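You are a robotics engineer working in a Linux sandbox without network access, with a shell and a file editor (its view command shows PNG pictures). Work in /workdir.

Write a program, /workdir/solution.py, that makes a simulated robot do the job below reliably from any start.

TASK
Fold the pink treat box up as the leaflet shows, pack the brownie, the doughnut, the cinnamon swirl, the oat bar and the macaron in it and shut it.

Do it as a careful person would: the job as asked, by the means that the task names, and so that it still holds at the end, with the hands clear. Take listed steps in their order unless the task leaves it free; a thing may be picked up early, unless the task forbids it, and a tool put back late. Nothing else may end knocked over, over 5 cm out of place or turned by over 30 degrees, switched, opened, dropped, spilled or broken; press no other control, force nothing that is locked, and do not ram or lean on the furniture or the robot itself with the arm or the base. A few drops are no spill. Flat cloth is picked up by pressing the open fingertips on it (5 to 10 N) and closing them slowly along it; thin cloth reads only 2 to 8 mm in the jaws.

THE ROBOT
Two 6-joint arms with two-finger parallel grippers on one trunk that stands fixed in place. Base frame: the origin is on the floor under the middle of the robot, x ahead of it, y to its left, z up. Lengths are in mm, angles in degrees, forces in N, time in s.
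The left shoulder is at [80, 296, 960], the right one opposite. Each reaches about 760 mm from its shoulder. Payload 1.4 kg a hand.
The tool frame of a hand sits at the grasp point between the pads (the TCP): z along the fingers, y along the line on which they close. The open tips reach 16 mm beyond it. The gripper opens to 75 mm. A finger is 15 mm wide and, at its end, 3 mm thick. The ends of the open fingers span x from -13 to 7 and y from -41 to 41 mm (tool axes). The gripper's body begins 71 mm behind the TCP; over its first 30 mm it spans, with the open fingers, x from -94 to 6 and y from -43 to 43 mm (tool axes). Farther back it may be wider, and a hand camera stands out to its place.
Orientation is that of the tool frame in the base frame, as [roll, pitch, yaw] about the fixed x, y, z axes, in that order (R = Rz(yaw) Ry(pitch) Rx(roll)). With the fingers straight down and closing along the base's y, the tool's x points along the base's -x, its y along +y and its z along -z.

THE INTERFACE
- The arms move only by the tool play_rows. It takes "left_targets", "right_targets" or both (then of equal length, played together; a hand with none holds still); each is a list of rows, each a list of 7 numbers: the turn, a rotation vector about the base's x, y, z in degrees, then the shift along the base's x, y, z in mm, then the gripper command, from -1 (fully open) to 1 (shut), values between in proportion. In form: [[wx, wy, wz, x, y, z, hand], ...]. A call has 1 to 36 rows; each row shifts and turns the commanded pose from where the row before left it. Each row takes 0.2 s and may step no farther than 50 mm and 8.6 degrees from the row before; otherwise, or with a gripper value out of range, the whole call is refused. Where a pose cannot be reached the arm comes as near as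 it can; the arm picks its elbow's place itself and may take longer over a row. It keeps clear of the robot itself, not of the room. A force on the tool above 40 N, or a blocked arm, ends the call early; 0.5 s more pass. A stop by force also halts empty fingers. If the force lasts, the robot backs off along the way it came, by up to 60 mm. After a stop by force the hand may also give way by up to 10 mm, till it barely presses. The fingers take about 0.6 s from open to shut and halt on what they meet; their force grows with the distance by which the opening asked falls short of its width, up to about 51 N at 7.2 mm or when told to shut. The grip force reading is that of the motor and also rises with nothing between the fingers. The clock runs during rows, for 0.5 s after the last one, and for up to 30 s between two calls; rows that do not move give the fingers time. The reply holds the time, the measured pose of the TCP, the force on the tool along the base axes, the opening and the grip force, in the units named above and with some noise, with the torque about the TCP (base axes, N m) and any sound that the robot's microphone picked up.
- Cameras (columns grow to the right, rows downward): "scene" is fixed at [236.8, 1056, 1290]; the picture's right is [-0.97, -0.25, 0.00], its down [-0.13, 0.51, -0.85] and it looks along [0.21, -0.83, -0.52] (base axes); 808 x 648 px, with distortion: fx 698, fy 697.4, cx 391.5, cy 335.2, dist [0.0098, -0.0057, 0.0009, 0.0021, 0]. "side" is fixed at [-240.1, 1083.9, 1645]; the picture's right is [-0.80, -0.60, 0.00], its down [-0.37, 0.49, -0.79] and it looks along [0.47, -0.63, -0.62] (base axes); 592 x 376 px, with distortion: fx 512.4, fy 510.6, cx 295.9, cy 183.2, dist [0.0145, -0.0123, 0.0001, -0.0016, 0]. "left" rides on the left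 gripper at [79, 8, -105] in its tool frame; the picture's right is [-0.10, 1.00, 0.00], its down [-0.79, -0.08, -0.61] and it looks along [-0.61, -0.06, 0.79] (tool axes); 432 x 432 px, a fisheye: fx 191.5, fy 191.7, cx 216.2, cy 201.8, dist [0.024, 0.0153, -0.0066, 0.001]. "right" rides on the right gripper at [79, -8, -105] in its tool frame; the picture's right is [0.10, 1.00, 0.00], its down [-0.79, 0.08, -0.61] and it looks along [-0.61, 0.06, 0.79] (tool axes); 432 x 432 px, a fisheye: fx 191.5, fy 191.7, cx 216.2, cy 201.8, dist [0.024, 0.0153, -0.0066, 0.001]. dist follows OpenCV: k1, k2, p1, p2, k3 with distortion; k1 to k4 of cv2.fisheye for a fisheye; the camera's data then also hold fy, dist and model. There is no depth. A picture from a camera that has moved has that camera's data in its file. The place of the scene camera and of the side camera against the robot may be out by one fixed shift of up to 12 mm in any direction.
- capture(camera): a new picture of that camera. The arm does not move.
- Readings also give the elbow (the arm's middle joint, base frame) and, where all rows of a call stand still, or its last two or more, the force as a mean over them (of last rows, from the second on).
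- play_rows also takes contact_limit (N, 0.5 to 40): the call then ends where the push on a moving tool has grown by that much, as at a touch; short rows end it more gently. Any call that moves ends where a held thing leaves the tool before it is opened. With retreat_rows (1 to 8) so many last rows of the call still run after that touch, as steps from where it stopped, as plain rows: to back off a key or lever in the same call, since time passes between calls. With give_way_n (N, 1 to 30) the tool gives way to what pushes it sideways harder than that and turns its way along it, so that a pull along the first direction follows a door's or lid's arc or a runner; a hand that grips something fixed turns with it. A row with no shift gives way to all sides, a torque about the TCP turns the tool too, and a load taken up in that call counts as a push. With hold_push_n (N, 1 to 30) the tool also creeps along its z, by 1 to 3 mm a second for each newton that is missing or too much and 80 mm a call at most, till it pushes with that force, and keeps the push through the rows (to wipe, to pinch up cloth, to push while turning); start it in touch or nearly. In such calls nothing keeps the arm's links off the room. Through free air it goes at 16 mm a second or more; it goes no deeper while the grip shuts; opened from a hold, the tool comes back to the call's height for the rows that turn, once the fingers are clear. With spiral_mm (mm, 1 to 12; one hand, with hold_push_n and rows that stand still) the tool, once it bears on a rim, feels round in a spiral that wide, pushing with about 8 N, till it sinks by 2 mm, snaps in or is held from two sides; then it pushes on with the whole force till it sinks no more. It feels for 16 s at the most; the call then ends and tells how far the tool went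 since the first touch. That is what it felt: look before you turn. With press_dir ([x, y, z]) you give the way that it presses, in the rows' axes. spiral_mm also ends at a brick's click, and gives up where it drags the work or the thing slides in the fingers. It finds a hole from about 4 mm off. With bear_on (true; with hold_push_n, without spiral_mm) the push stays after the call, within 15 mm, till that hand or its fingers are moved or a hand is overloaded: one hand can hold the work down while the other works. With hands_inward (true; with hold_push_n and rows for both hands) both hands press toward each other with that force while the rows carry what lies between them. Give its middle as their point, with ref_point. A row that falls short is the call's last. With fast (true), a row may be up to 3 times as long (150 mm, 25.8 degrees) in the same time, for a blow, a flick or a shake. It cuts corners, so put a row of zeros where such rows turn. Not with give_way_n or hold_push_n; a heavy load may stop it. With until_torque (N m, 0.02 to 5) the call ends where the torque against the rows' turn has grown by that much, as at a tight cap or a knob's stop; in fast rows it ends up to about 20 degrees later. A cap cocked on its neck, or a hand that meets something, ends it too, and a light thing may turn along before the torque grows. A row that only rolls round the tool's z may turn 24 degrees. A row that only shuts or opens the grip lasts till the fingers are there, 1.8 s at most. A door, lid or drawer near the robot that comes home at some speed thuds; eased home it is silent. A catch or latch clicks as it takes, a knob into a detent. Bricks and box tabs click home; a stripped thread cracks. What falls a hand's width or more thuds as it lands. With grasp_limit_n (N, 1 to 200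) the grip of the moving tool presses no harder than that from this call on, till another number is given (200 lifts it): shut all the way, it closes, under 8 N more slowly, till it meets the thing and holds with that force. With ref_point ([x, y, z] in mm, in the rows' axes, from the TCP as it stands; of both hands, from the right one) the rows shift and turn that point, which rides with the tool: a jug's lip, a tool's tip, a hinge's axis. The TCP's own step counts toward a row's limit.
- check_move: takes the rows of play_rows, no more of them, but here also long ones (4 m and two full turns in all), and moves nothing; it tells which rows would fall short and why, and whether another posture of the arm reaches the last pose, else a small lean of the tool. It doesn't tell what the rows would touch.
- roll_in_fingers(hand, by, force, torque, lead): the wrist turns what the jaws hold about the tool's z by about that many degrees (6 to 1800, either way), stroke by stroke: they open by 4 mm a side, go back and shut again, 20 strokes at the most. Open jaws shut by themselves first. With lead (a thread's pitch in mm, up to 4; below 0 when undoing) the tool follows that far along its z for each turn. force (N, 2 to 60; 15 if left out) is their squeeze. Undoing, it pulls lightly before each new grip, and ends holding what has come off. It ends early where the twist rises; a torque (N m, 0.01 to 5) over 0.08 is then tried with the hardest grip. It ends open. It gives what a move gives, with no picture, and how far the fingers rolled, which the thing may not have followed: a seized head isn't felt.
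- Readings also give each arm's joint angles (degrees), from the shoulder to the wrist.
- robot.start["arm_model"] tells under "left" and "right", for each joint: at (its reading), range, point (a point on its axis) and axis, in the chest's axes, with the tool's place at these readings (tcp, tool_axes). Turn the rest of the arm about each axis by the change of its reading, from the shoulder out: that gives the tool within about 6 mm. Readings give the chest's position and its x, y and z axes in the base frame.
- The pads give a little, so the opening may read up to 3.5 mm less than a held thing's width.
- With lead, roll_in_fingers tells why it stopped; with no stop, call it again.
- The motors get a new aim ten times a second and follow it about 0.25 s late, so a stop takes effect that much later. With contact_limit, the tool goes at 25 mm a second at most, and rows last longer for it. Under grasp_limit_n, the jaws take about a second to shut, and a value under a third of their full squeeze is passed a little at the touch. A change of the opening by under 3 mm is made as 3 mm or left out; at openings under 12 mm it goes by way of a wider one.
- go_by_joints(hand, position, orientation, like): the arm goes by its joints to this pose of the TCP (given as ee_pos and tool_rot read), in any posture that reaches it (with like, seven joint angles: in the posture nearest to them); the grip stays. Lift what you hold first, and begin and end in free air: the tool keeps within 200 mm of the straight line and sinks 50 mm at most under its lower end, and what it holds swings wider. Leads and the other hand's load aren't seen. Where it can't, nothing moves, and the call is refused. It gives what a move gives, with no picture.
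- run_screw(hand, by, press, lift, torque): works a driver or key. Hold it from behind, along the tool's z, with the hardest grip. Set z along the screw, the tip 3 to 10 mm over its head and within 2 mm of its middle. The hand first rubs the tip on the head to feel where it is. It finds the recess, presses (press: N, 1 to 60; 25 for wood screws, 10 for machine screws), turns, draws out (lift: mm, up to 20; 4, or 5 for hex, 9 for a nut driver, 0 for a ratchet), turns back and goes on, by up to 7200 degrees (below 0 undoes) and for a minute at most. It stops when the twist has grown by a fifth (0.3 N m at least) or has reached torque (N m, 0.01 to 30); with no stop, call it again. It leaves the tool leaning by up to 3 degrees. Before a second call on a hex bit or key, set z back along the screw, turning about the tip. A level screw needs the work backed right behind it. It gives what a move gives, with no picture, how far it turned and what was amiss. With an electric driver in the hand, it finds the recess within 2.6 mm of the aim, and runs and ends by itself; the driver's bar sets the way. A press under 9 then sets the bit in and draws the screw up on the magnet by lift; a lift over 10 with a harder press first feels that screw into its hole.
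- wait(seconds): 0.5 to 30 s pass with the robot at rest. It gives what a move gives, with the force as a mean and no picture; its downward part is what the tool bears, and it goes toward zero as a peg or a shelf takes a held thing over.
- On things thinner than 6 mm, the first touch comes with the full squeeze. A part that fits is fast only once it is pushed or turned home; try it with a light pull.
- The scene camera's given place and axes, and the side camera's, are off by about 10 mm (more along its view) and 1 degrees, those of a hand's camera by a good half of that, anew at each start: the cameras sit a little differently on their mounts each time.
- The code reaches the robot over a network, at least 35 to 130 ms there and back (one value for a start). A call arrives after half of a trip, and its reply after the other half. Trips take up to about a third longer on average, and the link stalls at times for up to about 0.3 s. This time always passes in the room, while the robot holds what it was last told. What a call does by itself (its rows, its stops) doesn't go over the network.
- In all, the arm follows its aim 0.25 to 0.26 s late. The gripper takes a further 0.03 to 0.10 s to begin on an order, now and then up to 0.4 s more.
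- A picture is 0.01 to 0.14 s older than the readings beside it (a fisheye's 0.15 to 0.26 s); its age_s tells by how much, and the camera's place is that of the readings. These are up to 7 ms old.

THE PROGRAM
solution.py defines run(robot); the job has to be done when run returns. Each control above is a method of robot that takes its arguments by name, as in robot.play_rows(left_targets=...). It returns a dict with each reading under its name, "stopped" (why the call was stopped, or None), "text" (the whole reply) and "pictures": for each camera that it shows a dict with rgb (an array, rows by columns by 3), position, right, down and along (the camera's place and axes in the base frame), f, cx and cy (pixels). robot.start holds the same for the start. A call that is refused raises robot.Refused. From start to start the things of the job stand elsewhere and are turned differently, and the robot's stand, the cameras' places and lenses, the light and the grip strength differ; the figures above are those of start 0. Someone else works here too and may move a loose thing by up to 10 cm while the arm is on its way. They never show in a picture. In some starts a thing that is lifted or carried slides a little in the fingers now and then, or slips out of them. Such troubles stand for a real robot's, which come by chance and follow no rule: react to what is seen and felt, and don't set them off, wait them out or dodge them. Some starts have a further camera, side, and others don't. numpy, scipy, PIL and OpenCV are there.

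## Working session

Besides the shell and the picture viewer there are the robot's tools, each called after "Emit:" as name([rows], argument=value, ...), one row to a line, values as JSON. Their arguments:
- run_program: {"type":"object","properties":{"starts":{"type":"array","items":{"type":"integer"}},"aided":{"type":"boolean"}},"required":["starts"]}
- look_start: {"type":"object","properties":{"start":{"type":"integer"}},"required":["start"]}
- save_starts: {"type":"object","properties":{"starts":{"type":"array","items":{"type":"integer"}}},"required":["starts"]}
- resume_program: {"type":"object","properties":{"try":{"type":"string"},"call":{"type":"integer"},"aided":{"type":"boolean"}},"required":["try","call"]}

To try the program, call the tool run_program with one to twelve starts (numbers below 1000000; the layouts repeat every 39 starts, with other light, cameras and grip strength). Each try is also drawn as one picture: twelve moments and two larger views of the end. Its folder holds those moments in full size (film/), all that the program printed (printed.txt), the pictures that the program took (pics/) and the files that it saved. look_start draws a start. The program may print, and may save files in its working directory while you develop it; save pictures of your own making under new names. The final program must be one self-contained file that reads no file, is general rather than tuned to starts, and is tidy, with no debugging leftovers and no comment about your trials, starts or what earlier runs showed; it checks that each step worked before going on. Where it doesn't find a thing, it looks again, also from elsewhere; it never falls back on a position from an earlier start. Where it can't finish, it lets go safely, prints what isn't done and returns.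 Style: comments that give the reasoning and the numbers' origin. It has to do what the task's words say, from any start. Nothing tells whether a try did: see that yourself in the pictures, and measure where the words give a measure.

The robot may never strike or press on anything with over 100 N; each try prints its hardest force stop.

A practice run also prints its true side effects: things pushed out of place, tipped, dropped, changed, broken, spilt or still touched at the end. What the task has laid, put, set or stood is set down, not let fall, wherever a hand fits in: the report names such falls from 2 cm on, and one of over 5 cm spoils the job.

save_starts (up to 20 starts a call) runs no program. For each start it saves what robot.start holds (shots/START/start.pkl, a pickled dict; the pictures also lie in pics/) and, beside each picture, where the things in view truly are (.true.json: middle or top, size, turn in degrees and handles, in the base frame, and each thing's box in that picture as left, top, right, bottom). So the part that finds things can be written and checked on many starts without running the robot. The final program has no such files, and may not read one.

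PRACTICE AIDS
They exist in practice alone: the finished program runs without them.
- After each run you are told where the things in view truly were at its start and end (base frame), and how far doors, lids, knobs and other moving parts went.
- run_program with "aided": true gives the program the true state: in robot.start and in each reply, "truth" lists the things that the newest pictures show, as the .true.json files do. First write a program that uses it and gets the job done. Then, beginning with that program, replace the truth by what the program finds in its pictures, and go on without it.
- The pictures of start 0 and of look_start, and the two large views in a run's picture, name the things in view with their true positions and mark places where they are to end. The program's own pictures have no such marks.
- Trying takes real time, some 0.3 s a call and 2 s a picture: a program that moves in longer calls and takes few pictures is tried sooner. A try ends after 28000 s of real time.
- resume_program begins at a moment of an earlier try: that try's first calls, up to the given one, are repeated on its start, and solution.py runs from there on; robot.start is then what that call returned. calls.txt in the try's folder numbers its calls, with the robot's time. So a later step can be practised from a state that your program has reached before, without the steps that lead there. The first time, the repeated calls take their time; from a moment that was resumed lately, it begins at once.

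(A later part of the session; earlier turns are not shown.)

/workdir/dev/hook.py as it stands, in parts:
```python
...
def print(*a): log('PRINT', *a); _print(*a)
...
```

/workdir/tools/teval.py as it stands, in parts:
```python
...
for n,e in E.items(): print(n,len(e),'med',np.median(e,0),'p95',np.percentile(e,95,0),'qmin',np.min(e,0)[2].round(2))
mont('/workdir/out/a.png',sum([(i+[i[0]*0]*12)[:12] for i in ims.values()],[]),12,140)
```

Emit:
run_program(starts=[15,9,17,14,4,35], aided=true)

```text
start 15: the program ran to its end; ended at 1185 s after 710 calls; force stops 0; side effects: none; picture: runs/096_start15/film.png
truly, at the start (base frame, mm): pink treat box middle [401.0, 345.0, 741.0], turned 36.0 degrees; brownie middle [370.0, -119.0, 766.0], turned 13.0 degrees; pink treat box inside top [400.0, 346.0, 743.0], turned 36.0 degrees; doughnut middle [357.0, -35.0, 763.0], turned 9.0 degrees; cinnamon swirl middle [343.0, 49.0, 763.0], turned 49.0 degrees; oat bar middle [468.0, -80.0, 763.0], turned 96.0 degrees; macaron middle [449.0, 39.0, 764.0], turned 9.0 degrees; pink treat box left side middle [302.0, 272.0, 741.0], turned to 0.0 degrees (shut 90.0, open 0.0); pink treat box left back ear middle [240.0, 356.0, 741.0], turned to 0.0 degrees (shut 90.0, open 0.0); pink treat box left front ear middle [364.0, 187.0, 741.0], turned to -0.0 degrees (shut 90.0, open 0.0); pink treat box back wall middle [338.0, 430.0, 741.0], turned to -0.0 degrees (shut 90.0, open 0.0); pink treat box front wall middle [464.0, 260.0, 741.0], turned to -0.0 degrees (shut 90.0, open 0.0); pink treat box left lid wing middle [186.0, 447.0, 741.0], turned to 0.0 degrees (shut 90.0, open 0.0); pink treat box wall top middle [482.0, 235.0, 741.0], turned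 to -0.0 degrees (shut 90.0, open 0.0); pink treat box inner wall middle [499.0, 212.0, 741.0], turned to -0.0 degrees (shut 90.0, open 0.0); pink treat box lid middle [279.0, 511.0, 741.0], turned to -0.0 degrees (shut 90.0, open 0.0)
truly, at the end (base frame, mm): pink treat box middle [384.0, 208.0, 741.0], turned -1.0 degrees; brownie middle [370.0, -119.0, 766.0], turned 13.0 degrees; pink treat box inside top [384.0, 209.0, 743.0], turned -1.0 degrees; doughnut middle [364.0, 205.0, 754.0], turned 125.0 degrees; cinnamon swirl middle [436.0, 244.0, 754.0], turned 4.0 degrees; oat bar middle [468.0, -80.0, 763.0], turned 96.0 degrees; macaron middle [383.0, 251.0, 755.0], turned -80.0 degrees; pink treat box lid flap middle [387.0, 473.0, 852.0], turned to 46.9 degrees (shut 90.0, open 0.0); pink treat box left lid wing middle [296.0, 395.0, 818.0], turned to 94.3 degrees (shut 90.0, open 0.0); pink treat box lid middle [386.0, 400.0, 798.0], turned to -0.6 degrees (shut 90.0, open 0.0); pink treat box right lid wing middle [475.0, 394.0, 818.0], turned to 99.8 degrees (shut 90.0, open 0.0); pink treat box left back ear middle [318.0, 285.0, 768.0], turned to 87.6 degrees (shut 90.0, open 0.0); pink treat box back wall middle [385.0, 310.0, 754.0], turned to 27.0 degrees (shut 90.0, open 0.0); pink treat box right back ear middle [453.0, 284.0, 768.0], turned to 87.8 degrees (shut 90.0, open 0.0); pink treat box left side middle [288.0, 208.0, 768.0], turned to 89.3 degrees (shut 90.0, open 0.0); pink treat box right side middle [481.0, 207.0, 768.0], turned to 89.5 degrees (shut 90.0, open 0.0)
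truly, parts that move: pink treat box left side turns from 90 (shut) to 0 (open) degrees: 0 at the start, 0 to 134.6 on the way, 89.3 at the end; pink treat box left back ear turns from 90 (shut) to 0 (open) degrees: 0 at the start, -0.6 to 153.4 on the way, 87.6 at the end; pink treat box left front ear turns from 90 (shut) to 0 (open) degrees: -0 at the start, -0.6 to 152 on the way, 89.6 at the end; pink treat box back wall turns from 90 (shut) to 0 (open) degrees: -0 at the start, -0.4 to 68.4 on the way, 27 at the end; pink treat box front wall turns from 90 (shut) to 0 (open) degrees: -0 at the start, -0.1 to 92 on the way, 89.5 at the end; pink treat box left lid wing turns from 90 (shut) to 0 (open) degrees: 0 at the start, 0 to 159.3 on the way, 94.3 at the end; pink treat box wall top turns from 90 (shut) to 0 (open) degrees: -0 at the start, -0.1 to 91.3 on the way, 88.1 at the end; pink treat box inner wall turns from 90 (shut) to 0 (open) degrees: -0 at the start, -0 to 124.1 on the way, 91.1 at the end
pack treat 4 of 5: the oat bar is not where it was
pack treat 4 of 5: the oat bar is not where it was
pack treat 4 of 5: the oat bar is not where it was
pack treat 4 of 5: the brownie cannot be gripped

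start 9: the program ran to its end; ended at 402 s after 269 calls; force stops 0; side effects: none; picture: runs/096_start9/film.png
truly, at the start (base frame, mm): pink treat box middle [522.0, 224.0, 741.0], turned -35.0 degrees; brownie middle [401.0, -80.0, 766.0], turned -85.0 degrees; pink treat box inside top [523.0, 225.0, 743.0], turned -35.0 degrees; doughnut middle [486.0, -79.0, 763.0], turned -89.0 degrees; cinnamon swirl middle [571.0, -78.0, 763.0], turned -49.0 degrees; oat bar middle [426.0, -183.0, 763.0], turned -2.0 degrees; macaron middle [546.0, -181.0, 764.0], turned -89.0 degrees; pink treat box left front ear middle [361.0, 207.0, 741.0], turned to -0.0 degrees (shut 90.0, open 0.0); pink treat box inner wall middle [428.0, 88.0, 741.0], turned to -0.0 degrees (shut 90.0, open 0.0); pink treat box wall top middle [445.0, 112.0, 741.0], turned to -0.0 degrees (shut 90.0, open 0.0); pink treat box front wall middle [462.0, 136.0, 741.0], turned to -0.0 degrees (shut 90.0, open 0.0); pink treat box left side middle [420.0, 293.0, 741.0], turned to 0.0 degrees (shut 90.0, open 0.0); pink treat box right front ear middle [563.0, 67.0, 741.0], turned to -0.0 degrees (shut 90.0, open 0.0); serving board middle [485.0, -134.0, 746.0], turned -89.0 degrees; pink treat box left back ear middle [480.0, 380.0, 741.0], turned to 0.0 degrees (shut 90.0, open 0.0); pink treat box right side middle [623.0, 154.0, 741.0], turned to 0.0 degrees (shut 90.0, open 0.0)
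truly, at the end (base frame, mm): pink treat box middle [410.0, 193.0, 742.0], turned 0.0 degrees; brownie middle [401.0, -80.0, 766.0], turned -85.0 degrees; pink treat box inside top [410.0, 195.0, 743.0], turned 0.0 degrees; doughnut middle [486.0, -79.0, 763.0], turned -89.0 degrees; cinnamon swirl middle [571.0, -78.0, 763.0], turned -49.0 degrees; oat bar middle [426.0, -183.0, 763.0], turned -2.0 degrees; macaron middle [546.0, -181.0, 764.0], turned -89.0 degrees; pink treat box left lid wing middle [300.0, 403.0, 742.0], turned to 0.4 degrees (shut 90.0, open 0.0); pink treat box left back ear middle [309.0, 299.0, 767.0], turned to -1.3 degrees (shut 90.0, open 0.0); pink treat box lid middle [412.0, 399.0, 741.0], turned to 0.0 degrees (shut 90.0, open 0.0); pink treat box lid flap middle [413.0, 495.0, 742.0], turned to 0.0 degrees (shut 90.0, open 0.0); pink treat box back wall middle [411.0, 299.0, 742.0], turned to 0.0 degrees (shut 90.0, open 0.0); pink treat box right lid wing middle [524.0, 402.0, 742.0], turned to 0.5 degrees (shut 90.0, open 0.0); pink treat box left side middle [309.0, 194.0, 768.0], turned to 79.4 degrees (shut 90.0, open 0.0); pink treat box right back ear middle [513.0, 297.0, 767.0], turned to -0.7 degrees (shut 90.0, open 0.0); pink treat box right side middle [512.0, 192.0, 768.0], turned to 78.4 degrees (shut 90.0, open 0.0)
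truly, parts that move: pink treat box left front ear turns from 90 (shut) to 0 (open) degrees: -0 at the start, -1.2 to 0.1 on the way, -1.2 at the end; pink treat box inner wall turns from 90 (shut) to 0 (open) degrees: -0 at the start, -0 to 54.8 on the way, 24.7 at the end; pink treat box wall top turns from 90 (shut) to 0 (open) degrees: -0 at the start, -0.1 to 8.5 on the way, -0.1 at the end; pink treat box front wall turns from 90 (shut) to 0 (open) degrees: -0 at the start, -0.1 to 0.2 on the way, -0 at the end; pink treat box left side turns from 90 (shut) to 0 (open) degrees: 0 at the start, 0 to 135.3 on the way, 79.4 at the end; pink treat box right front ear turns from 90 (shut) to 0 (open) degrees: -0 at the start, -0.7 to -0 on the way, -0.7 at the end; pink treat box left back ear turns from 90 (shut) to 0 (open) degrees: 0 at the start, -1.3 to 0.2 on the way, -1.3 at the end; pink treat box right side turns from 90 (shut) to 0 (open) degrees: 0 at the start, 0 to 134.8 on the way, 78.4 at the end
fold the right front ear: the box is out of reach
fold the right front ear: the box is out of reach
fold the right front ear: the box is out of reach
fold the right front ear: the box is out of reach

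start 17: the program ran to its end; ended at 1314 s after 803 calls; force stops 0; side effects: brownie on the floor; treat box roll is still touched; picture: runs/096_start17/film.png
truly, at the start (base frame, mm): pink treat box middle [428.0, 274.0, 741.0], turned -22.0 degrees; brownie middle [621.0, -5.0, 766.0], turned 132.0 degrees; pink treat box inside top [429.0, 275.0, 743.0], turned -22.0 degrees; doughnut middle [555.0, -57.0, 763.0], turned 128.0 degrees; cinnamon swirl middle [487.0, -110.0, 763.0], turned 168.0 degrees; oat bar middle [539.0, 62.0, 763.0], turned -145.0 degrees; macaron middle [445.0, -12.0, 764.0], turned 128.0 degrees; pink treat box front wall middle [389.0, 175.0, 741.0], turned to -0.0 degrees (shut 90.0, open 0.0); pink treat box wall top middle [378.0, 148.0, 741.0], turned to -0.0 degrees (shut 90.0, open 0.0); pink treat box left front ear middle [275.0, 222.0, 741.0], turned to -0.0 degrees (shut 90.0, open 0.0); pink treat box inner wall middle [367.0, 120.0, 741.0], turned to -0.0 degrees (shut 90.0, open 0.0); pink treat box left side middle [314.0, 319.0, 741.0], turned to 0.0 degrees (shut 90.0, open 0.0); pink treat box right front ear middle [503.0, 130.0, 741.0], turned to -0.0 degrees (shut 90.0, open 0.0); pink treat box right side middle [543.0, 228.0, 741.0], turned to 0.0 degrees (shut 90.0, open 0.0); pink treat box back wall middle [467.0, 372.0, 741.0], turned to -0.0 degrees (shut 90.0, open 0.0); pink treat box left back ear middle [353.0, 417.0, 741.0], turned to 0.0 degrees (shut 90.0, open 0.0)
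truly, at the end (base frame, mm): pink treat box middle [281.0, 272.0, 741.0], turned -38.0 degrees; brownie middle [151.0, 244.0, 14.0], turned 106.0 degrees; pink treat box inside top [282.0, 273.0, 743.0], turned -38.0 degrees; doughnut middle [257.0, 337.0, 754.0], turned 99.0 degrees; cinnamon swirl middle [353.0, 268.0, 754.0], turned -16.0 degrees; oat bar middle [305.0, 237.0, 754.0], turned 143.0 degrees; macaron middle [307.0, 310.0, 755.0], turned 4.0 degrees; pink treat box left lid wing middle [332.0, 487.0, 789.0], turned to 95.1 degrees (shut 90.0, open 0.0); pink treat box left back ear middle [274.0, 374.0, 768.0], turned to 87.4 degrees (shut 90.0, open 0.0); pink treat box lid middle [404.0, 433.0, 769.0], turned to -0.4 degrees (shut 90.0, open 0.0); pink treat box lid flap middle [453.0, 496.0, 805.0], turned to 56.7 degrees (shut 90.0, open 0.0); pink treat box back wall middle [345.0, 355.0, 747.0], turned to 12.6 degrees (shut 90.0, open 0.0); pink treat box left side middle [204.0, 331.0, 768.0], turned to 89.5 degrees (shut 90.0, open 0.0); pink treat box right lid wing middle [474.0, 378.0, 789.0], turned to 99.4 degrees (shut 90.0, open 0.0); pink treat box right back ear middle [382.0, 292.0, 768.0], turned to 86.3 degrees (shut 90.0, open 0.0); pink treat box wall top middle [234.0, 211.0, 795.0], turned to 88.8 degrees (shut 90.0, open 0.0)
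truly, parts that move: pink treat box front wall turns from 90 (shut) to 0 (open) degrees: -0 at the start, -0.1 to 90.9 on the way, 89.5 at the end; pink treat box wall top turns from 90 (shut) to 0 (open) degrees: -0 at the start, -0.1 to 93.1 on the way, 88.8 at the end; pink treat box left front ear turns from 90 (shut) to 0 (open) degrees: -0 at the start, -0.4 to 155.1 on the way, 89.6 at the end; pink treat box inner wall turns from 90 (shut) to 0 (open) degrees: -0 at the start, -0 to 124.3 on the way, 90.4 at the end; pink treat box left side turns from 90 (shut) to 0 (open) degrees: 0 at the start, 0 to 134.6 on the way, 89.5 at the end; pink treat box right front ear turns from 90 (shut) to 0 (open) degrees: -0 at the start, -0.4 to 153 on the way, 89.6 at the end; pink treat box right side turns from 90 (shut) to 0 (open) degrees: 0 at the start, -0.1 to 134.5 on the way, 89.1 at the end; pink treat box back wall turns from 90 (shut) to 0 (open) degrees: -0 at the start, -0.5 to 69.4 on the way, 12.6 at the end
pack treat 5 of 5: the brownie does not lie in its place
shut the lid: the box is out of reach
shut the lid: the box is out of reach
shut the lid: the box is out of reach
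shut the lid: the box is out of reach

start 14: the program ran to its end; ended at 1289 s after 739 calls; force stops 1, the hardest at 40 N; side effects: none; picture: runs/096_start14/film.png
truly, at the start (base frame, mm): pink treat box middle [338.0, 264.0, 741.0], turned -8.0 degrees; brownie middle [413.0, -172.0, 766.0], turned 81.0 degrees; pink treat box inside top [338.0, 265.0, 743.0], turned -8.0 degrees; doughnut middle [331.0, -152.0, 763.0], turned 77.0 degrees; cinnamon swirl middle [248.0, -132.0, 763.0], turned 117.0 degrees; oat bar middle [414.0, -66.0, 763.0], turned 164.0 degrees; macaron middle [298.0, -38.0, 764.0], turned 77.0 degrees; serving board middle [345.0, -99.0, 746.0], turned 77.0 degrees; pink treat box wall top middle [319.0, 129.0, 741.0], turned to -0.0 degrees (shut 90.0, open 0.0); pink treat box inner wall middle [315.0, 100.0, 741.0], turned to -0.0 degrees (shut 90.0, open 0.0); pink treat box front wall middle [323.0, 159.0, 741.0], turned to -0.0 degrees (shut 90.0, open 0.0); pink treat box left front ear middle [201.0, 177.0, 741.0], turned to -0.0 degrees (shut 90.0, open 0.0); pink treat box right front ear middle [445.0, 143.0, 741.0], turned to -0.0 degrees (shut 90.0, open 0.0); pink treat box left side middle [216.0, 281.0, 741.0], turned to 0.0 degrees (shut 90.0, open 0.0); pink treat box right side middle [460.0, 247.0, 741.0], turned to 0.0 degrees (shut 90.0, open 0.0); box leaflet middle [621.0, 137.0, 873.0], turned -88.0 degrees
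truly, at the end (base frame, mm): pink treat box middle [383.0, 112.0, 741.0], turned -1.0 degrees; brownie middle [339.0, 91.0, 757.0], turned 89.0 degrees; pink treat box inside top [383.0, 113.0, 743.0], turned -1.0 degrees; doughnut middle [327.0, 153.0, 754.0], turned 92.0 degrees; cinnamon swirl middle [439.0, 149.0, 754.0], turned 177.0 degrees; oat bar middle [418.0, 87.0, 754.0], turned 178.0 degrees; macaron middle [384.0, 156.0, 755.0], turned -30.0 degrees; pink treat box left back ear middle [317.0, 189.0, 768.0], turned to 89.5 degrees (shut 90.0, open 0.0); pink treat box back wall middle [384.0, 192.0, 768.0], turned to 87.7 degrees (shut 90.0, open 0.0); pink treat box right back ear middle [452.0, 186.0, 768.0], turned to 89.5 degrees (shut 90.0, open 0.0); serving board middle [345.0, -99.0, 746.0], turned 77.0 degrees; pink treat box lid middle [383.0, 119.0, 793.0], turned to 93.5 degrees (shut 90.0, open 0.0); pink treat box left lid wing middle [293.0, 117.0, 773.0], turned to 96.5 degrees (shut 90.0, open 0.0); pink treat box left side middle [286.0, 113.0, 768.0], turned to 89.5 degrees (shut 90.0, open 0.0); pink treat box right lid wing middle [472.0, 114.0, 773.0], turned to 98.4 degrees (shut 90.0, open 0.0); pink treat box right side middle [479.0, 110.0, 768.0], turned to 89.7 degrees (shut 90.0, open 0.0)
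truly, parts that move: pink treat box wall top turns from 90 (shut) to 0 (open) degrees: -0 at the start, -0.1 to 93.4 on the way, 88.3 at the end; pink treat box inner wall turns from 90 (shut) to 0 (open) degrees: -0 at the start, -0 to 124.1 on the way, 90.9 at the end; pink treat box front wall turns from 90 (shut) to 0 (open) degrees: -0 at the start, -0.1 to 90.8 on the way, 89.5 at the end; pink treat box left front ear turns from 90 (shut) to 0 (open) degrees: -0 at the start, -0.4 to 153.9 on the way, 89.6 at the end; pink treat box right front ear turns from 90 (shut) to 0 (open) degrees: -0 at the start, -1.3 to 154.1 on the way, 89.6 at the end; pink treat box left side turns from 90 (shut) to 0 (open) degrees: 0 at the start, 0 to 134.4 on the way, 89.5 at the end; pink treat box right side turns from 90 (shut) to 0 (open) degrees: 0 at the start, 0 to 135.3 on the way, 89.7 at the end; pink treat box back wall turns from 90 (shut) to 0 (open) degrees: -0 at the start, -0.5 to 90.5 on the way, 87.7 at the end

start 4: the program ran to its end; ended at 1587 s after 853 calls; force stops 0; side effects: none; picture: runs/096_start4/film.png
truly, at the start (base frame, mm): pink treat box middle [385.0, 275.0, 741.0], turned 0.0 degrees; brownie middle [514.0, -98.0, 766.0], turned 85.0 degrees; pink treat box inside top [385.0, 277.0, 743.0], turned 0.0 degrees; doughnut middle [430.0, -85.0, 763.0], turned 82.0 degrees; cinnamon swirl middle [346.0, -73.0, 763.0], turned 121.0 degrees; oat bar middle [506.0, 8.0, 763.0], turned 168.0 degrees; macaron middle [388.0, 25.0, 764.0], turned 81.0 degrees; pink treat box left front ear middle [262.0, 170.0, 741.0], turned to -0.0 degrees (shut 90.0, open 0.0); pink treat box front wall middle [385.0, 169.0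, 741.0], turned to -0.0 degrees (shut 90.0, open 0.0); pink treat box wall top middle [385.0, 139.0, 741.0], turned to -0.0 degrees (shut 90.0, open 0.0); pink treat box inner wall middle [385.0, 110.0, 741.0], turned to -0.0 degrees (shut 90.0, open 0.0); pink treat box left side middle [262.0, 275.0, 741.0], turned to 0.0 degrees (shut 90.0, open 0.0); pink treat box right front ear middle [508.0, 170.0, 741.0], turned to -0.0 degrees (shut 90.0, open 0.0); pink treat box left back ear middle [262.0, 380.0, 741.0], turned to 0.0 degrees (shut 90.0, open 0.0); serving board middle [440.0, -31.0, 746.0], turned 81.0 degrees; pink treat box back wall middle [385.0, 381.0, 741.0], turned to -0.0 degrees (shut 90.0, open 0.0)
truly, at the end (base frame, mm): pink treat box middle [384.0, 167.0, 741.0], turned -2.0 degrees; pink treat box left back ear middle [319.0, 245.0, 768.0], turned to 89.7 degrees (shut 90.0, open 0.0); pink treat box back wall middle [387.0, 247.0, 768.0], turned to 87.8 degrees (shut 90.0, open 0.0); pink treat box lid middle [385.0, 174.0, 791.0], turned to 94.5 degrees (shut 90.0, open 0.0); pink treat box left lid wing middle [295.0, 174.0, 771.0], turned to 98.3 degrees (shut 90.0, open 0.0); pink treat box left side middle [288.0, 170.0, 768.0], turned to 89.7 degrees (shut 90.0, open 0.0); pink treat box right side middle [481.0, 164.0, 768.0], turned to 89.7 degrees (shut 90.0, open 0.0); pink treat box wall top middle [382.0, 91.0, 795.0], turned to 87.2 degrees (shut 90.0, open 0.0); pink treat box lid flap middle [382.0, 99.0, 766.0], turned to 85.3 degrees (shut 90.0, open 0.0); pink treat box inner wall middle [382.0, 95.0, 769.0], turned to 92.0 degrees (shut 90.0, open 0.0); pink treat box front wall middle [382.0, 88.0, 768.0], turned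 to 89.5 degrees (shut 90.0, open 0.0); serving board middle [440.0, -31.0, 746.0], turned 82.0 degrees
truly, parts that move: pink treat box left front ear turns from 90 (shut) to 0 (open) degrees: -0 at the start, -0.6 to 154.7 on the way, 89.6 at the end; pink treat box front wall turns from 90 (shut) to 0 (open) degrees: -0 at the start, -0.1 to 90.6 on the way, 89.5 at the end; pink treat box wall top turns from 90 (shut) to 0 (open) degrees: -0 at the start, -0.1 to 94.4 on the way, 87.2 at the end; pink treat box inner wall turns from 90 (shut) to 0 (open) degrees: -0 at the start, -0 to 125.1 on the way, 92 at the end; pink treat box left side turns from 90 (shut) to 0 (open) degrees: 0 at the start, 0 to 134.8 on the way, 89.7 at the end; pink treat box right front ear turns from 90 (shut) to 0 (open) degrees: -0 at the start, -1 to 153.7 on the way, 89.6 at the end; pink treat box left back ear turns from 90 (shut) to 0 (open) degrees: 0 at the start, -0.7 to 154.5 on the way, 89.7 at the end; pink treat box back wall turns from 90 (shut) to 0 (open) degrees: -0 at the start, -0.3 to 90.5 on the way, 87.8 at the end
shut the lid: the lid stands at only 74 degrees
shut the lid: the lid stands at only 79 degrees
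shut the lid: the lid stands at only 81 degrees
shut the lid: the lid stands at only 76 degrees

start 35: the program ran to its end; ended at 1241 s after 722 calls; force stops 0; side effects: none; picture: runs/096_start35/film.png
truly, at the start (base frame, mm): pink treat box middle [408.0, 330.0, 741.0], turned 10.0 degrees; brownie middle [450.0, -68.0, 766.0], turned 105.0 degrees; pink treat box inside top [408.0, 331.0, 743.0], turned 10.0 degrees; doughnut middle [367.0, -85.0, 763.0], turned 101.0 degrees; cinnamon swirl middle [283.0, -101.0, 763.0], turned 141.0 degrees; oat bar middle [407.0, 29.0, 763.0], turned -172.0 degrees; macaron middle [289.0, 5.0, 764.0], turned 101.0 degrees; pink treat box left side middle [287.0, 308.0, 741.0], turned to 0.0 degrees (shut 90.0, open 0.0); pink treat box left front ear middle [305.0, 205.0, 741.0], turned to -0.0 degrees (shut 90.0, open 0.0); pink treat box front wall middle [427.0, 225.0, 741.0], turned to -0.0 degrees (shut 90.0, open 0.0); pink treat box left back ear middle [269.0, 412.0, 741.0], turned to 0.0 degrees (shut 90.0, open 0.0); pink treat box back wall middle [390.0, 434.0, 741.0], turned to -0.0 degrees (shut 90.0, open 0.0); pink treat box wall top middle [432.0, 196.0, 741.0], turned to -0.0 degrees (shut 90.0, open 0.0); pink treat box inner wall middle [437.0, 167.0, 741.0], turned to -0.0 degrees (shut 90.0, open 0.0); pink treat box right side middle [530.0, 351.0, 741.0], turned to 0.0 degrees (shut 90.0, open 0.0); pink treat box right front ear middle [548.0, 248.0, 741.0], turned to -0.0 degrees (shut 90.0, open 0.0)
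truly, at the end (base frame, mm): pink treat box middle [382.0, 165.0, 741.0], turned -2.0 degrees; brownie middle [336.0, 149.0, 757.0], turned 178.0 degrees; pink treat box inside top [382.0, 166.0, 743.0], turned -2.0 degrees; doughnut middle [330.0, 205.0, 754.0], turned 102.0 degrees; cinnamon swirl middle [434.0, 201.0, 754.0], turned 96.0 degrees; oat bar middle [415.0, 142.0, 754.0], turned 178.0 degrees; macaron middle [384.0, 209.0, 755.0], turned -19.0 degrees; pink treat box left back ear middle [317.0, 243.0, 768.0], turned to 89.5 degrees (shut 90.0, open 0.0); pink treat box back wall middle [384.0, 245.0, 768.0], turned to 87.7 degrees (shut 90.0, open 0.0); pink treat box right back ear middle [452.0, 239.0, 768.0], turned to 89.5 degrees (shut 90.0, open 0.0); pink treat box lid middle [382.0, 172.0, 793.0], turned to 93.1 degrees (shut 90.0, open 0.0); pink treat box left lid wing middle [293.0, 172.0, 773.0], turned to 97.7 degrees (shut 90.0, open 0.0); pink treat box left side middle [285.0, 168.0, 768.0], turned to 89.4 degrees (shut 90.0, open 0.0); pink treat box right lid wing middle [470.0, 166.0, 773.0], turned to 100.9 degrees (shut 90.0, open 0.0); pink treat box right side middle [479.0, 162.0, 768.0], turned to 89.4 degrees (shut 90.0, open 0.0); pink treat box wall top middle [380.0, 89.0, 795.0], turned to 88.2 degrees (shut 90.0, open 0.0)
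truly, parts that move: pink treat box left side turns from 90 (shut) to 0 (open) degrees: 0 at the start, 0 to 135.4 on the way, 89.4 at the end; pink treat box left front ear turns from 90 (shut) to 0 (open) degrees: -0 at the start, -1.4 to 154.6 on the way, 89.6 at the end; pink treat box front wall turns from 90 (shut) to 0 (open) degrees: -0 at the start, -0.1 to 90.7 on the way, 89.5 at the end; pink treat box left back ear turns from 90 (shut) to 0 (open) degrees: 0 at the start, -1.4 to 155 on the way, 89.5 at the end; pink treat box back wall turns from 90 (shut) to 0 (open) degrees: -0 at the start, -0.6 to 90.5 on the way, 87.7 at the end; pink treat box wall top turns from 90 (shut) to 0 (open) degrees: -0 at the start, -0.1 to 91.4 on the way, 88.2 at the end; pink treat box inner wall turns from 90 (shut) to 0 (open) degrees: -0 at the start, -0.1 to 125.4 on the way, 91.1 at the end; pink treat box right side turns from 90 (shut) to 0 (open) degrees: 0 at the start, 0 to 135 on the way, 89.4 at the end
```

```bash
cd /workdir; tools/lg 096_start15 17 | cut -c1-170 | tail -22; tools/lg 096_start15 18 'treats|PRINT|look' | cut -c1-170 | head -40
```

```text
## 096_start15
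1023 == 17 pack treat 3 of 5 (call 622)
1032 treats c626 d4,-8,0(q0.59) o4,-4,0/1(q0.64) b-48,352,-9/-29(q0.63)
1038 treats c629 d-1,-7,0(q0.69) o4,-4,0/1(q0.36) b-48,352,-9/-29(q0.46)
1040 m r pick+15 p-29,-246,19 e-1,0,1 F-0,-0,1 g74.5/0 | 384,208,-1
1044 m r pick+16 p-29,-245,17 e0,1,0 F-0,-0,0 g43.8/5 | 384,208,-1
1045 m r pick+17 p-29,-245,17 e0,1,0 F0,-1,-0 g43.8/6 | 384,208,-1
1047 m r put+3 p-30,-246,80 e-1,-1,-2 F1,1,-2 g43.8/5 | 384,208,-1
1055 look r put+6 #98 d5 n171 a0.97 z0.6 err 1.1,-1.1,-0.1
1056 m r put+8 p-17,-15,82 e-0,-2,-3 F2,4,-1 g43.8/5 | 384,208,-1
1058 m r put+10 p-20,-10,15 e-0,-1,1 F-2,-3,0 g43.8/5 | 384,208,-1
1061 m r put+11 p-19,-8,94 e0,0,-1 F-1,-3,-1 g52.8/0 | 384,208,-1
1062 DONE pack treat 3 of 5 RS=90 LS=89 RBE=88 LBE=88 RFE=90 LFE=90 FW=90 WT=88 IW=91 BW=27 RW=100 LW=94 FL=47 385,207,-1 m(-2,43,15/-79) c(51,37,14/5
## 096_start15
1077 treats c646 o-(q0.00) b-48,352,-9/-29(q0.17)
1077 PRINT pack treat 4 of 5: the oat bar is not where it was
1097 treats c659 o4,-4,0/2(q0.61) b-46,338,-9/-28(q0.69)
1110 treats c663 o-(q0.06) b-46,338,-9/-28(q0.18)
1110 PRINT pack treat 4 of 5: the oat bar is not where it was
1129 treats c676 o4,-4,0/-3(q0.58) b-46,340,-9/-22(q0.71)
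1141 treats c680 o-(q0.14) b-46,340,-9/-22(q0.00)
1141 PRINT pack treat 4 of 5: the oat bar is not where it was
1161 treats c693 o4,-4,0/0(q0.60) b-46,344,-9/-34(q0.70)
1170 treats c697 o4,-4,0/0(q0.00) b-43,364,-9/26(q0.57)
1174 treats c700 o4,-4,0/0(q0.00) b-52,370,-9/-14(q0.80)
1174 PRINT pack treat 4 of 5: the brownie cannot be gripped
```

```bash
cd /workdir; tools/lg 096_start17 19 | cut -c1-170 | tail -42;  tools/lg 096_start17 20 | cut -c1-170 | head -12
```

```text
## 096_start17
1136 == 19 pack treat 5 of 5 (call 683)
1147 m r rake+12 p241,-165,69 e-1,1,-1 F2,0,-1 g22.2/0 | 370,163,-2
1152 treats c688 b18,-6,0/-2(q0.79)
1155 treats c691 b18,-7,0/0(q0.79)
1158 m r pick+15 p178,-205,19 e-0,-1,1 F-4,-1,0 g75.0/0 | 370,163,-2
1161 m r pick+16 p179,-204,19 e0,1,0 F-0,-1,0 g45.0/3 | 370,163,-2
1162 m r pick+17 p179,-204,19 e0,1,0 F-2,-1,0 g44.8/2 | 370,163,-2
1164 m r put+3 p178,-203,83 e-0,1,0 F-2,-2,-0 g40.0/5 | 370,163,-2
1170 look r put+6 #103 d98 n76 a0.96 z0.6 err 20.1,-3.8,-0.1
1176 look r put+6 #104 d85 n40 a0.89 z0.7 err 9.3,-9.0,7.9
1181 look r put+6 #106 d95 n113 a0.95 z1.3 err 20.0,-3.1,-0.2
1183 m r put+8 p3,-191,42 e25,-89,-37 F0,-2,0 g40.0/6 m-39 | 353,388,-35
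1186 m r put+10 p7,-178,-2 e52,-157,-10 F1,-4,23 g41.2/6 m-81 | 353,388,-35
1188 m r put+11 p6,-193,33 e51,-171,-56 F1,-1,-1 g54.2/0 m-82 | 353,388,-35
1189 PRINT pack treat 5 of 5: the brownie does not lie in its place
1209 treats c724 b-(q0.41)
1217 treats c728 b50,186,3/-43(q0.57)
1217 DONE pack treat 5 of 5 RS=89 LS=90 RBE=86 LBE=88 RFE=90 LFE=90 FW=90 WT=89 IW=90 BW=28 RW=100 LW=95 FL=46 370,384,-35 m(0,43,15/40) c(57,36,14/21
## 096_start17
1219 == 20 shut the lid (call 729)
1224 look l swing_over+18 #107 d5 n99 a0.97 z1.5 err 19.3,-2.2,-0.9
1227 look l swing_over+18 #108 d2 n214 a0.99 z3.1 err 20.2,-0.7,-0.9
1231 PRINT shut the lid: the box is out of reach
1248 look l swing_over+18 #109 d57 n92 a0.88 z-1.6 err 43.8,30.7,2.8
1250 look l swing_over+18 #110 d21 n83 a0.90 z3.4 err 44.4,38.2,-1.8
1253 look l swing_over+18 #111 d8 n77 a0.85 z2.7 err 42.1,30.8,-1.9
1256 PRINT shut the lid: the box is out of reach
1258 ! heard : thud
1272 look l swing_over+18 #112 d48 n109 a0.89 z-0.3 err 38.5,27.6,2.4
1275 look l swing_over+18 #113 d18 n114 a0.91 z1.9 err 41.5,31.0,-0.8
```

```bash
cd /workdir; grep -n -E '^1(16[4-9]|17[0-9]|18[0-3]) ' runs/096_start17/log.txt | cut -c1-170; grep -E ' look [lr] ' runs/096_start17/log.txt | awk '{print $1,$3,$11}' | awk 'NR%5==0' | tr '\n' ';'; echo; grep treats runs/096_start15/log.txt | head -8 | cut -c1-170; ls runs/096_start17/pics | tail -22 | tr '\n' ' '; ls runs/096_start15/pics | tail -32 | tr '\n' ' '; cat tools/lib.py
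```

```text
536:1164   m r put+3 p178,-203,83 e-0,1,0 F-2,-2,-0 g40.0/5 | 370,163,-2
537:1169   t r put+5 p-46,-23,77 e-1,-2,-3 F2,4,-0 g40.0/6 | 335,253,-6
538:1170   look r put+6 #103 d98 n76 a0.96 z0.6 err 20.1,-3.8,-0.1
539:1174   t r put+5 p-54,-46,54 e-9,-25,-25 F-1,-2,-0 g40.0/6 m-5 | 336,332,-23
540:1176   look r put+6 #104 d85 n40 a0.89 z0.7 err 9.3,-9.0,7.9
541:1180   t r put+5 p-53,-115,40 e-8,-94,-39 F-0,-3,-0 g40.0/6 m-39 | 353,388,-35
542:1181   look r put+6 #106 d95 n113 a0.95 z1.3 err 20.0,-3.1,-0.2
543:1183   m r put+8 p3,-191,42 e25,-89,-37 F0,-2,0 g40.0/6 m-39 | 353,388,-35
83 l 18.7,-7.4,-0.2;131 l 16.5,-7.0,0.1;180 l 17.8,-4.9,0.6;258 l 17.6,-2.2,0.6;299 l 17.5,-1.7,0.4;351 l 15.1,-4.5,0.9;383 l 16.8,-5.5,-0.1;438 l 18.4,-3.8,-0.0;488 l 17.6,-5.2,0.6;521 r 19.7,-8.7,0.4;555 l 17.4,-5.3,-0.2;649 l 19.1,-3.4,-0.1;688 l 17.7,-3.4,-0.3;718 l 18.2,-2.8,-0.4;763 l 18.6,-3.1,-0.2;810 l 17.9,-3.5,0.3;842 l 16.6,-1.4,0.5;882 l 16.4,-2.4,0.1;932 l 15.4,-3.4,0.7;1023 l 16.0,-6.9,0.2;1176 r 9.3,-9.0,7.9;1250 l 44.4,38.2,-1.8;1297 l 25.0,6.6,0.5;
959   treats c589 m2,-9,0(q0.71) c6,-3,0(q0.46) d3,-8,0(q0.68) o2,-4,0/3(q0.73) b4,-3,0/-1(q0.78)
972   treats c593 m5,-8,0(q0.86) c6,-3,0(q0.49) d-0,-12,0(q0.64) o8,-9,0/2(q0.66) b4,-3,0/-1(q0.13)
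1002   treats c609 c4,-4,0(q0.57) d0,-10,0(q0.68) o8,-9,0/2(q0.09) b-(q0.12)
1032   treats c626 d4,-8,0(q0.59) o4,-4,0/1(q0.64) b-48,352,-9/-29(q0.63)
1038   treats c629 d-1,-7,0(q0.69) o4,-4,0/1(q0.36) b-48,352,-9/-29(q0.46)
1077   treats c646 o-(q0.00) b-48,352,-9/-29(q0.17)
1097   treats c659 o4,-4,0/2(q0.61) b-46,338,-9/-28(q0.69)
1110   treats c663 o-(q0.06) b-46,338,-9/-28(q0.18)
827_left.json 827_left.png 830_left.json 830_left.png 833_left.json 833_left.png 842_left.json 842_left.png 843_scene.json 843_scene.png 844_side.json 844_side.png 847_left.json 847_left.png 850_left.json 850_left.png 859_left.json 859_left.png 860_scene.json 860_scene.png 861_side.json 861_side.png 715_right.json 715_right.png 719_left.json 719_left.png 727_left.json 727_left.png 728_scene.json 728_scene.png 729_side.json 729_side.png 732_right.json 732_right.png 736_left.json 736_left.png 744_left.json 744_left.png 745_scene.json 745_scene.png 746_side.json 746_side.png 749_right.json 749_right.png 753_left.json 753_left.png 756_left.json 756_left.png 764_left.json 764_left.png 765_scene.json 765_scene.png 766_side.json 766_side.png import glob,pickle,json,sys,time
for f in sorted(glob.glob('/workdir/src/*.py')): exec(compile(open(f).read(),f,'exec'))
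np.set_printoptions(precision=1,suppress=True,linewidth=200)
TN={n:'pink treat box '+{'flap':'lid flap','left wing':'left lid wing','right wing':'right lid wing'}.get(n,n) for n in PANELS}
def things(s):
    th={}
    for f in glob.glob(f'/workdir/shots/{s}/pics/*.true.json'):
        for t in json.load(open(f))['things']: th[t['name']]=t
    return th
def shot(s): return pickle.load(open(f'/workdir/shots/{s}/start.pkl','rb'))
def tbox(th): b=th['pink treat box']; return planar(*b['centre'][:2],b['yaw'],TABLE)
def tang(th): return {n:(th[TN[n]]['now'] if TN[n] in th and abs(th[TN[n]]['now'])>1.5 else 0.) for n in PANELS}
def xyw(T): return vec(T[0,3],T[1,3],yaw_of(T))
def overlay(v,box,ang,z=1):
    im=np.ascontiguousarray(v.data['rgb']).copy(); c,_=cv2.findContours(v.silhouette(box,ang),cv2.RETR_LIST,cv2.CHAIN_APPROX_NONE); cv2.drawContours(im,c,-1,(0,0,255),1); return im
def mont(f,ims,cols,w):
    ims=[cv2.resize(i,(w,w*ims[0].shape[0]//ims[0].shape[1]),interpolation=cv2.INTER_AREA) for i in ims]; ims+=[ims[0]*0]*(-len(ims)%cols)
    cv2.imwrite(f,np.vstack([np.hstack(ims[i:i+cols]) for i in range(0,len(ims),cols)])[...,::-1])
def label(v): return np.uint8(np.dstack([v.pink,v.ground,v.pink*0])*255)
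V=vec
CAL={1:{'left':V(-0.29, -0.16, 0.25, 0.0, 1.06, -0.98, -0.48, -0.03, 0.41, 5.33, -1.4, -4.26, 0.05, -0.11, -0.08),'right':V(0.9, -0.6, 0.63, -0.38, -1.52, 2.24, 3.49, -4.17, -3.51, 6.82, -5.03, -0.53, 0.03, 0.0, 0.17)},
4:{'left':V(-0.45, -0.1, -0.22, -1.3, 1.3, -1.71, -7.56, 0.64, -0.12, -1.03, -3.6, 0.42, 0.06, 0.11, 0.11),'right':V(-0.78, 1.54, -1.43, 2.51, -0.25, -2.42, 3.69, -0.45, -2.16, -7.26, -1.07, -1.26, -0.22, -0.33, -0.27)},
33:{'left':V(-0.17, -0.33, 0.2, 0.72, -0.9, 1.57, 3.13, 2.09, -1.7, 0.66, -3.6, -2.79, -0.41, -0.39, -0.11),'right':V(-1.2, 1.34, -0.68, 1.27, 1.47, -1.76, 5.58, -1.87, -3.85, -3.11, 6.03, -6.93, 1.12, 0.17, -0.03)}}
def oldview(p,k):
    v=View(p); h=p['cam']; x=CAL[k][h]; m=p['meas'][h]
    v.tool=shift(*x[6:9])@forward(h,joints(h,m)+x[:6]); v.pose=v.tool@shift(*x[9:12])@inv(m)@v.pose@pose(turn(x[12:15])); return v
def matches(v,B,A,z=1.5,reach=3):
    im=cv2.resize(np.ascontiguousarray(v.data['rgb']),None,fx=z,fy=z,interpolation=cv2.INTER_CUBIC); pts,tg,n=v.match_outline(B,A,reach)
    for nm,T in v.faces(B,A):
        for u in v.project(apply(T,EDGES[nm][0][::2])): cv2.circle(im,tuple(np.int32(16*((u+.5)*z-.5))),8,(255,255,0),-1,cv2.LINE_AA,4)
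    for u in tg: cv2.circle(im,tuple(np.int32(16*((u+.5)*z-.5))),20,(0,0,255),-1,cv2.LINE_AA,4)
    return im
def views(run): return pickle.load(open(glob.glob(f'/workdir/runs/{run}/views.pkl')[0],'rb'))
def mk(d):
    v=View({**d['data'],'rgb':cv2.imdecode(d['png'],1)}); v.pose=d['pose']; return v
```

```bash
cd /workdir; cat > tools/pics.py <<'EOF'
# tools/pics.py RUN t0 t1 [cams] -> out/a.png : pictures taken between robot times
import sys,re,glob,cv2,numpy as np,json
ims=[]
for spec in sys.argv[1:]:
    run,ts=spec.split(':'); d=glob.glob(f'/workdir/runs/{run}')[0]
    caps=[l for l in open(d+'/calls.txt') if 'capture' in l]
    fs=sorted(glob.glob(d+'/pics/*.png'),key=lambda f:int(f.split('/')[-1].split('_')[0])); fs=fs[len(fs)-len(caps):]
    T=[float(re.findall(r'([\d.]+) s',l)[0]) for l in caps]
    for t in ts.split(','):
        i=int(np.argmin(np.abs(np.array(T)-float(t)))); im=cv2.resize(cv2.imread(fs[i]),(432,432)); cv2.putText(im,f'{T[i]:.0f} '+fs[i].split('/')[-1],(3,425),0,.5,(0,255,255)); ims.append(im); print(fs[i])
c=min(3,len(ims)); ims+=[ims[0]*0]*(-len(ims)%c)
cv2.imwrite('/workdir/out/a.png',np.vstack([np.hstack(ims[i:i+c]) for i in range(0,len(ims),c)]))
EOF
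head -5 runs/096_start17/calls.txt | cut -c1-150; python3 tools/pics.py 096_start17:1155,1170 096_start15:1032,1077,1110,1141
```

```text
1 0.1 s capture
2 0.3 s capture
3 0.4 s capture
4 0.5 s capture
5 1.9 s go_by_joints
/workdir/runs/096_start17/pics/749_right.png
/workdir/runs/096_start17/pics/756_right.png
/workdir/runs/096_start15/pics/681_right.png
/workdir/runs/096_start15/pics/702_left.png
/workdir/runs/096_start15/pics/719_left.png
/workdir/runs/096_start15/pics/736_left.png
```

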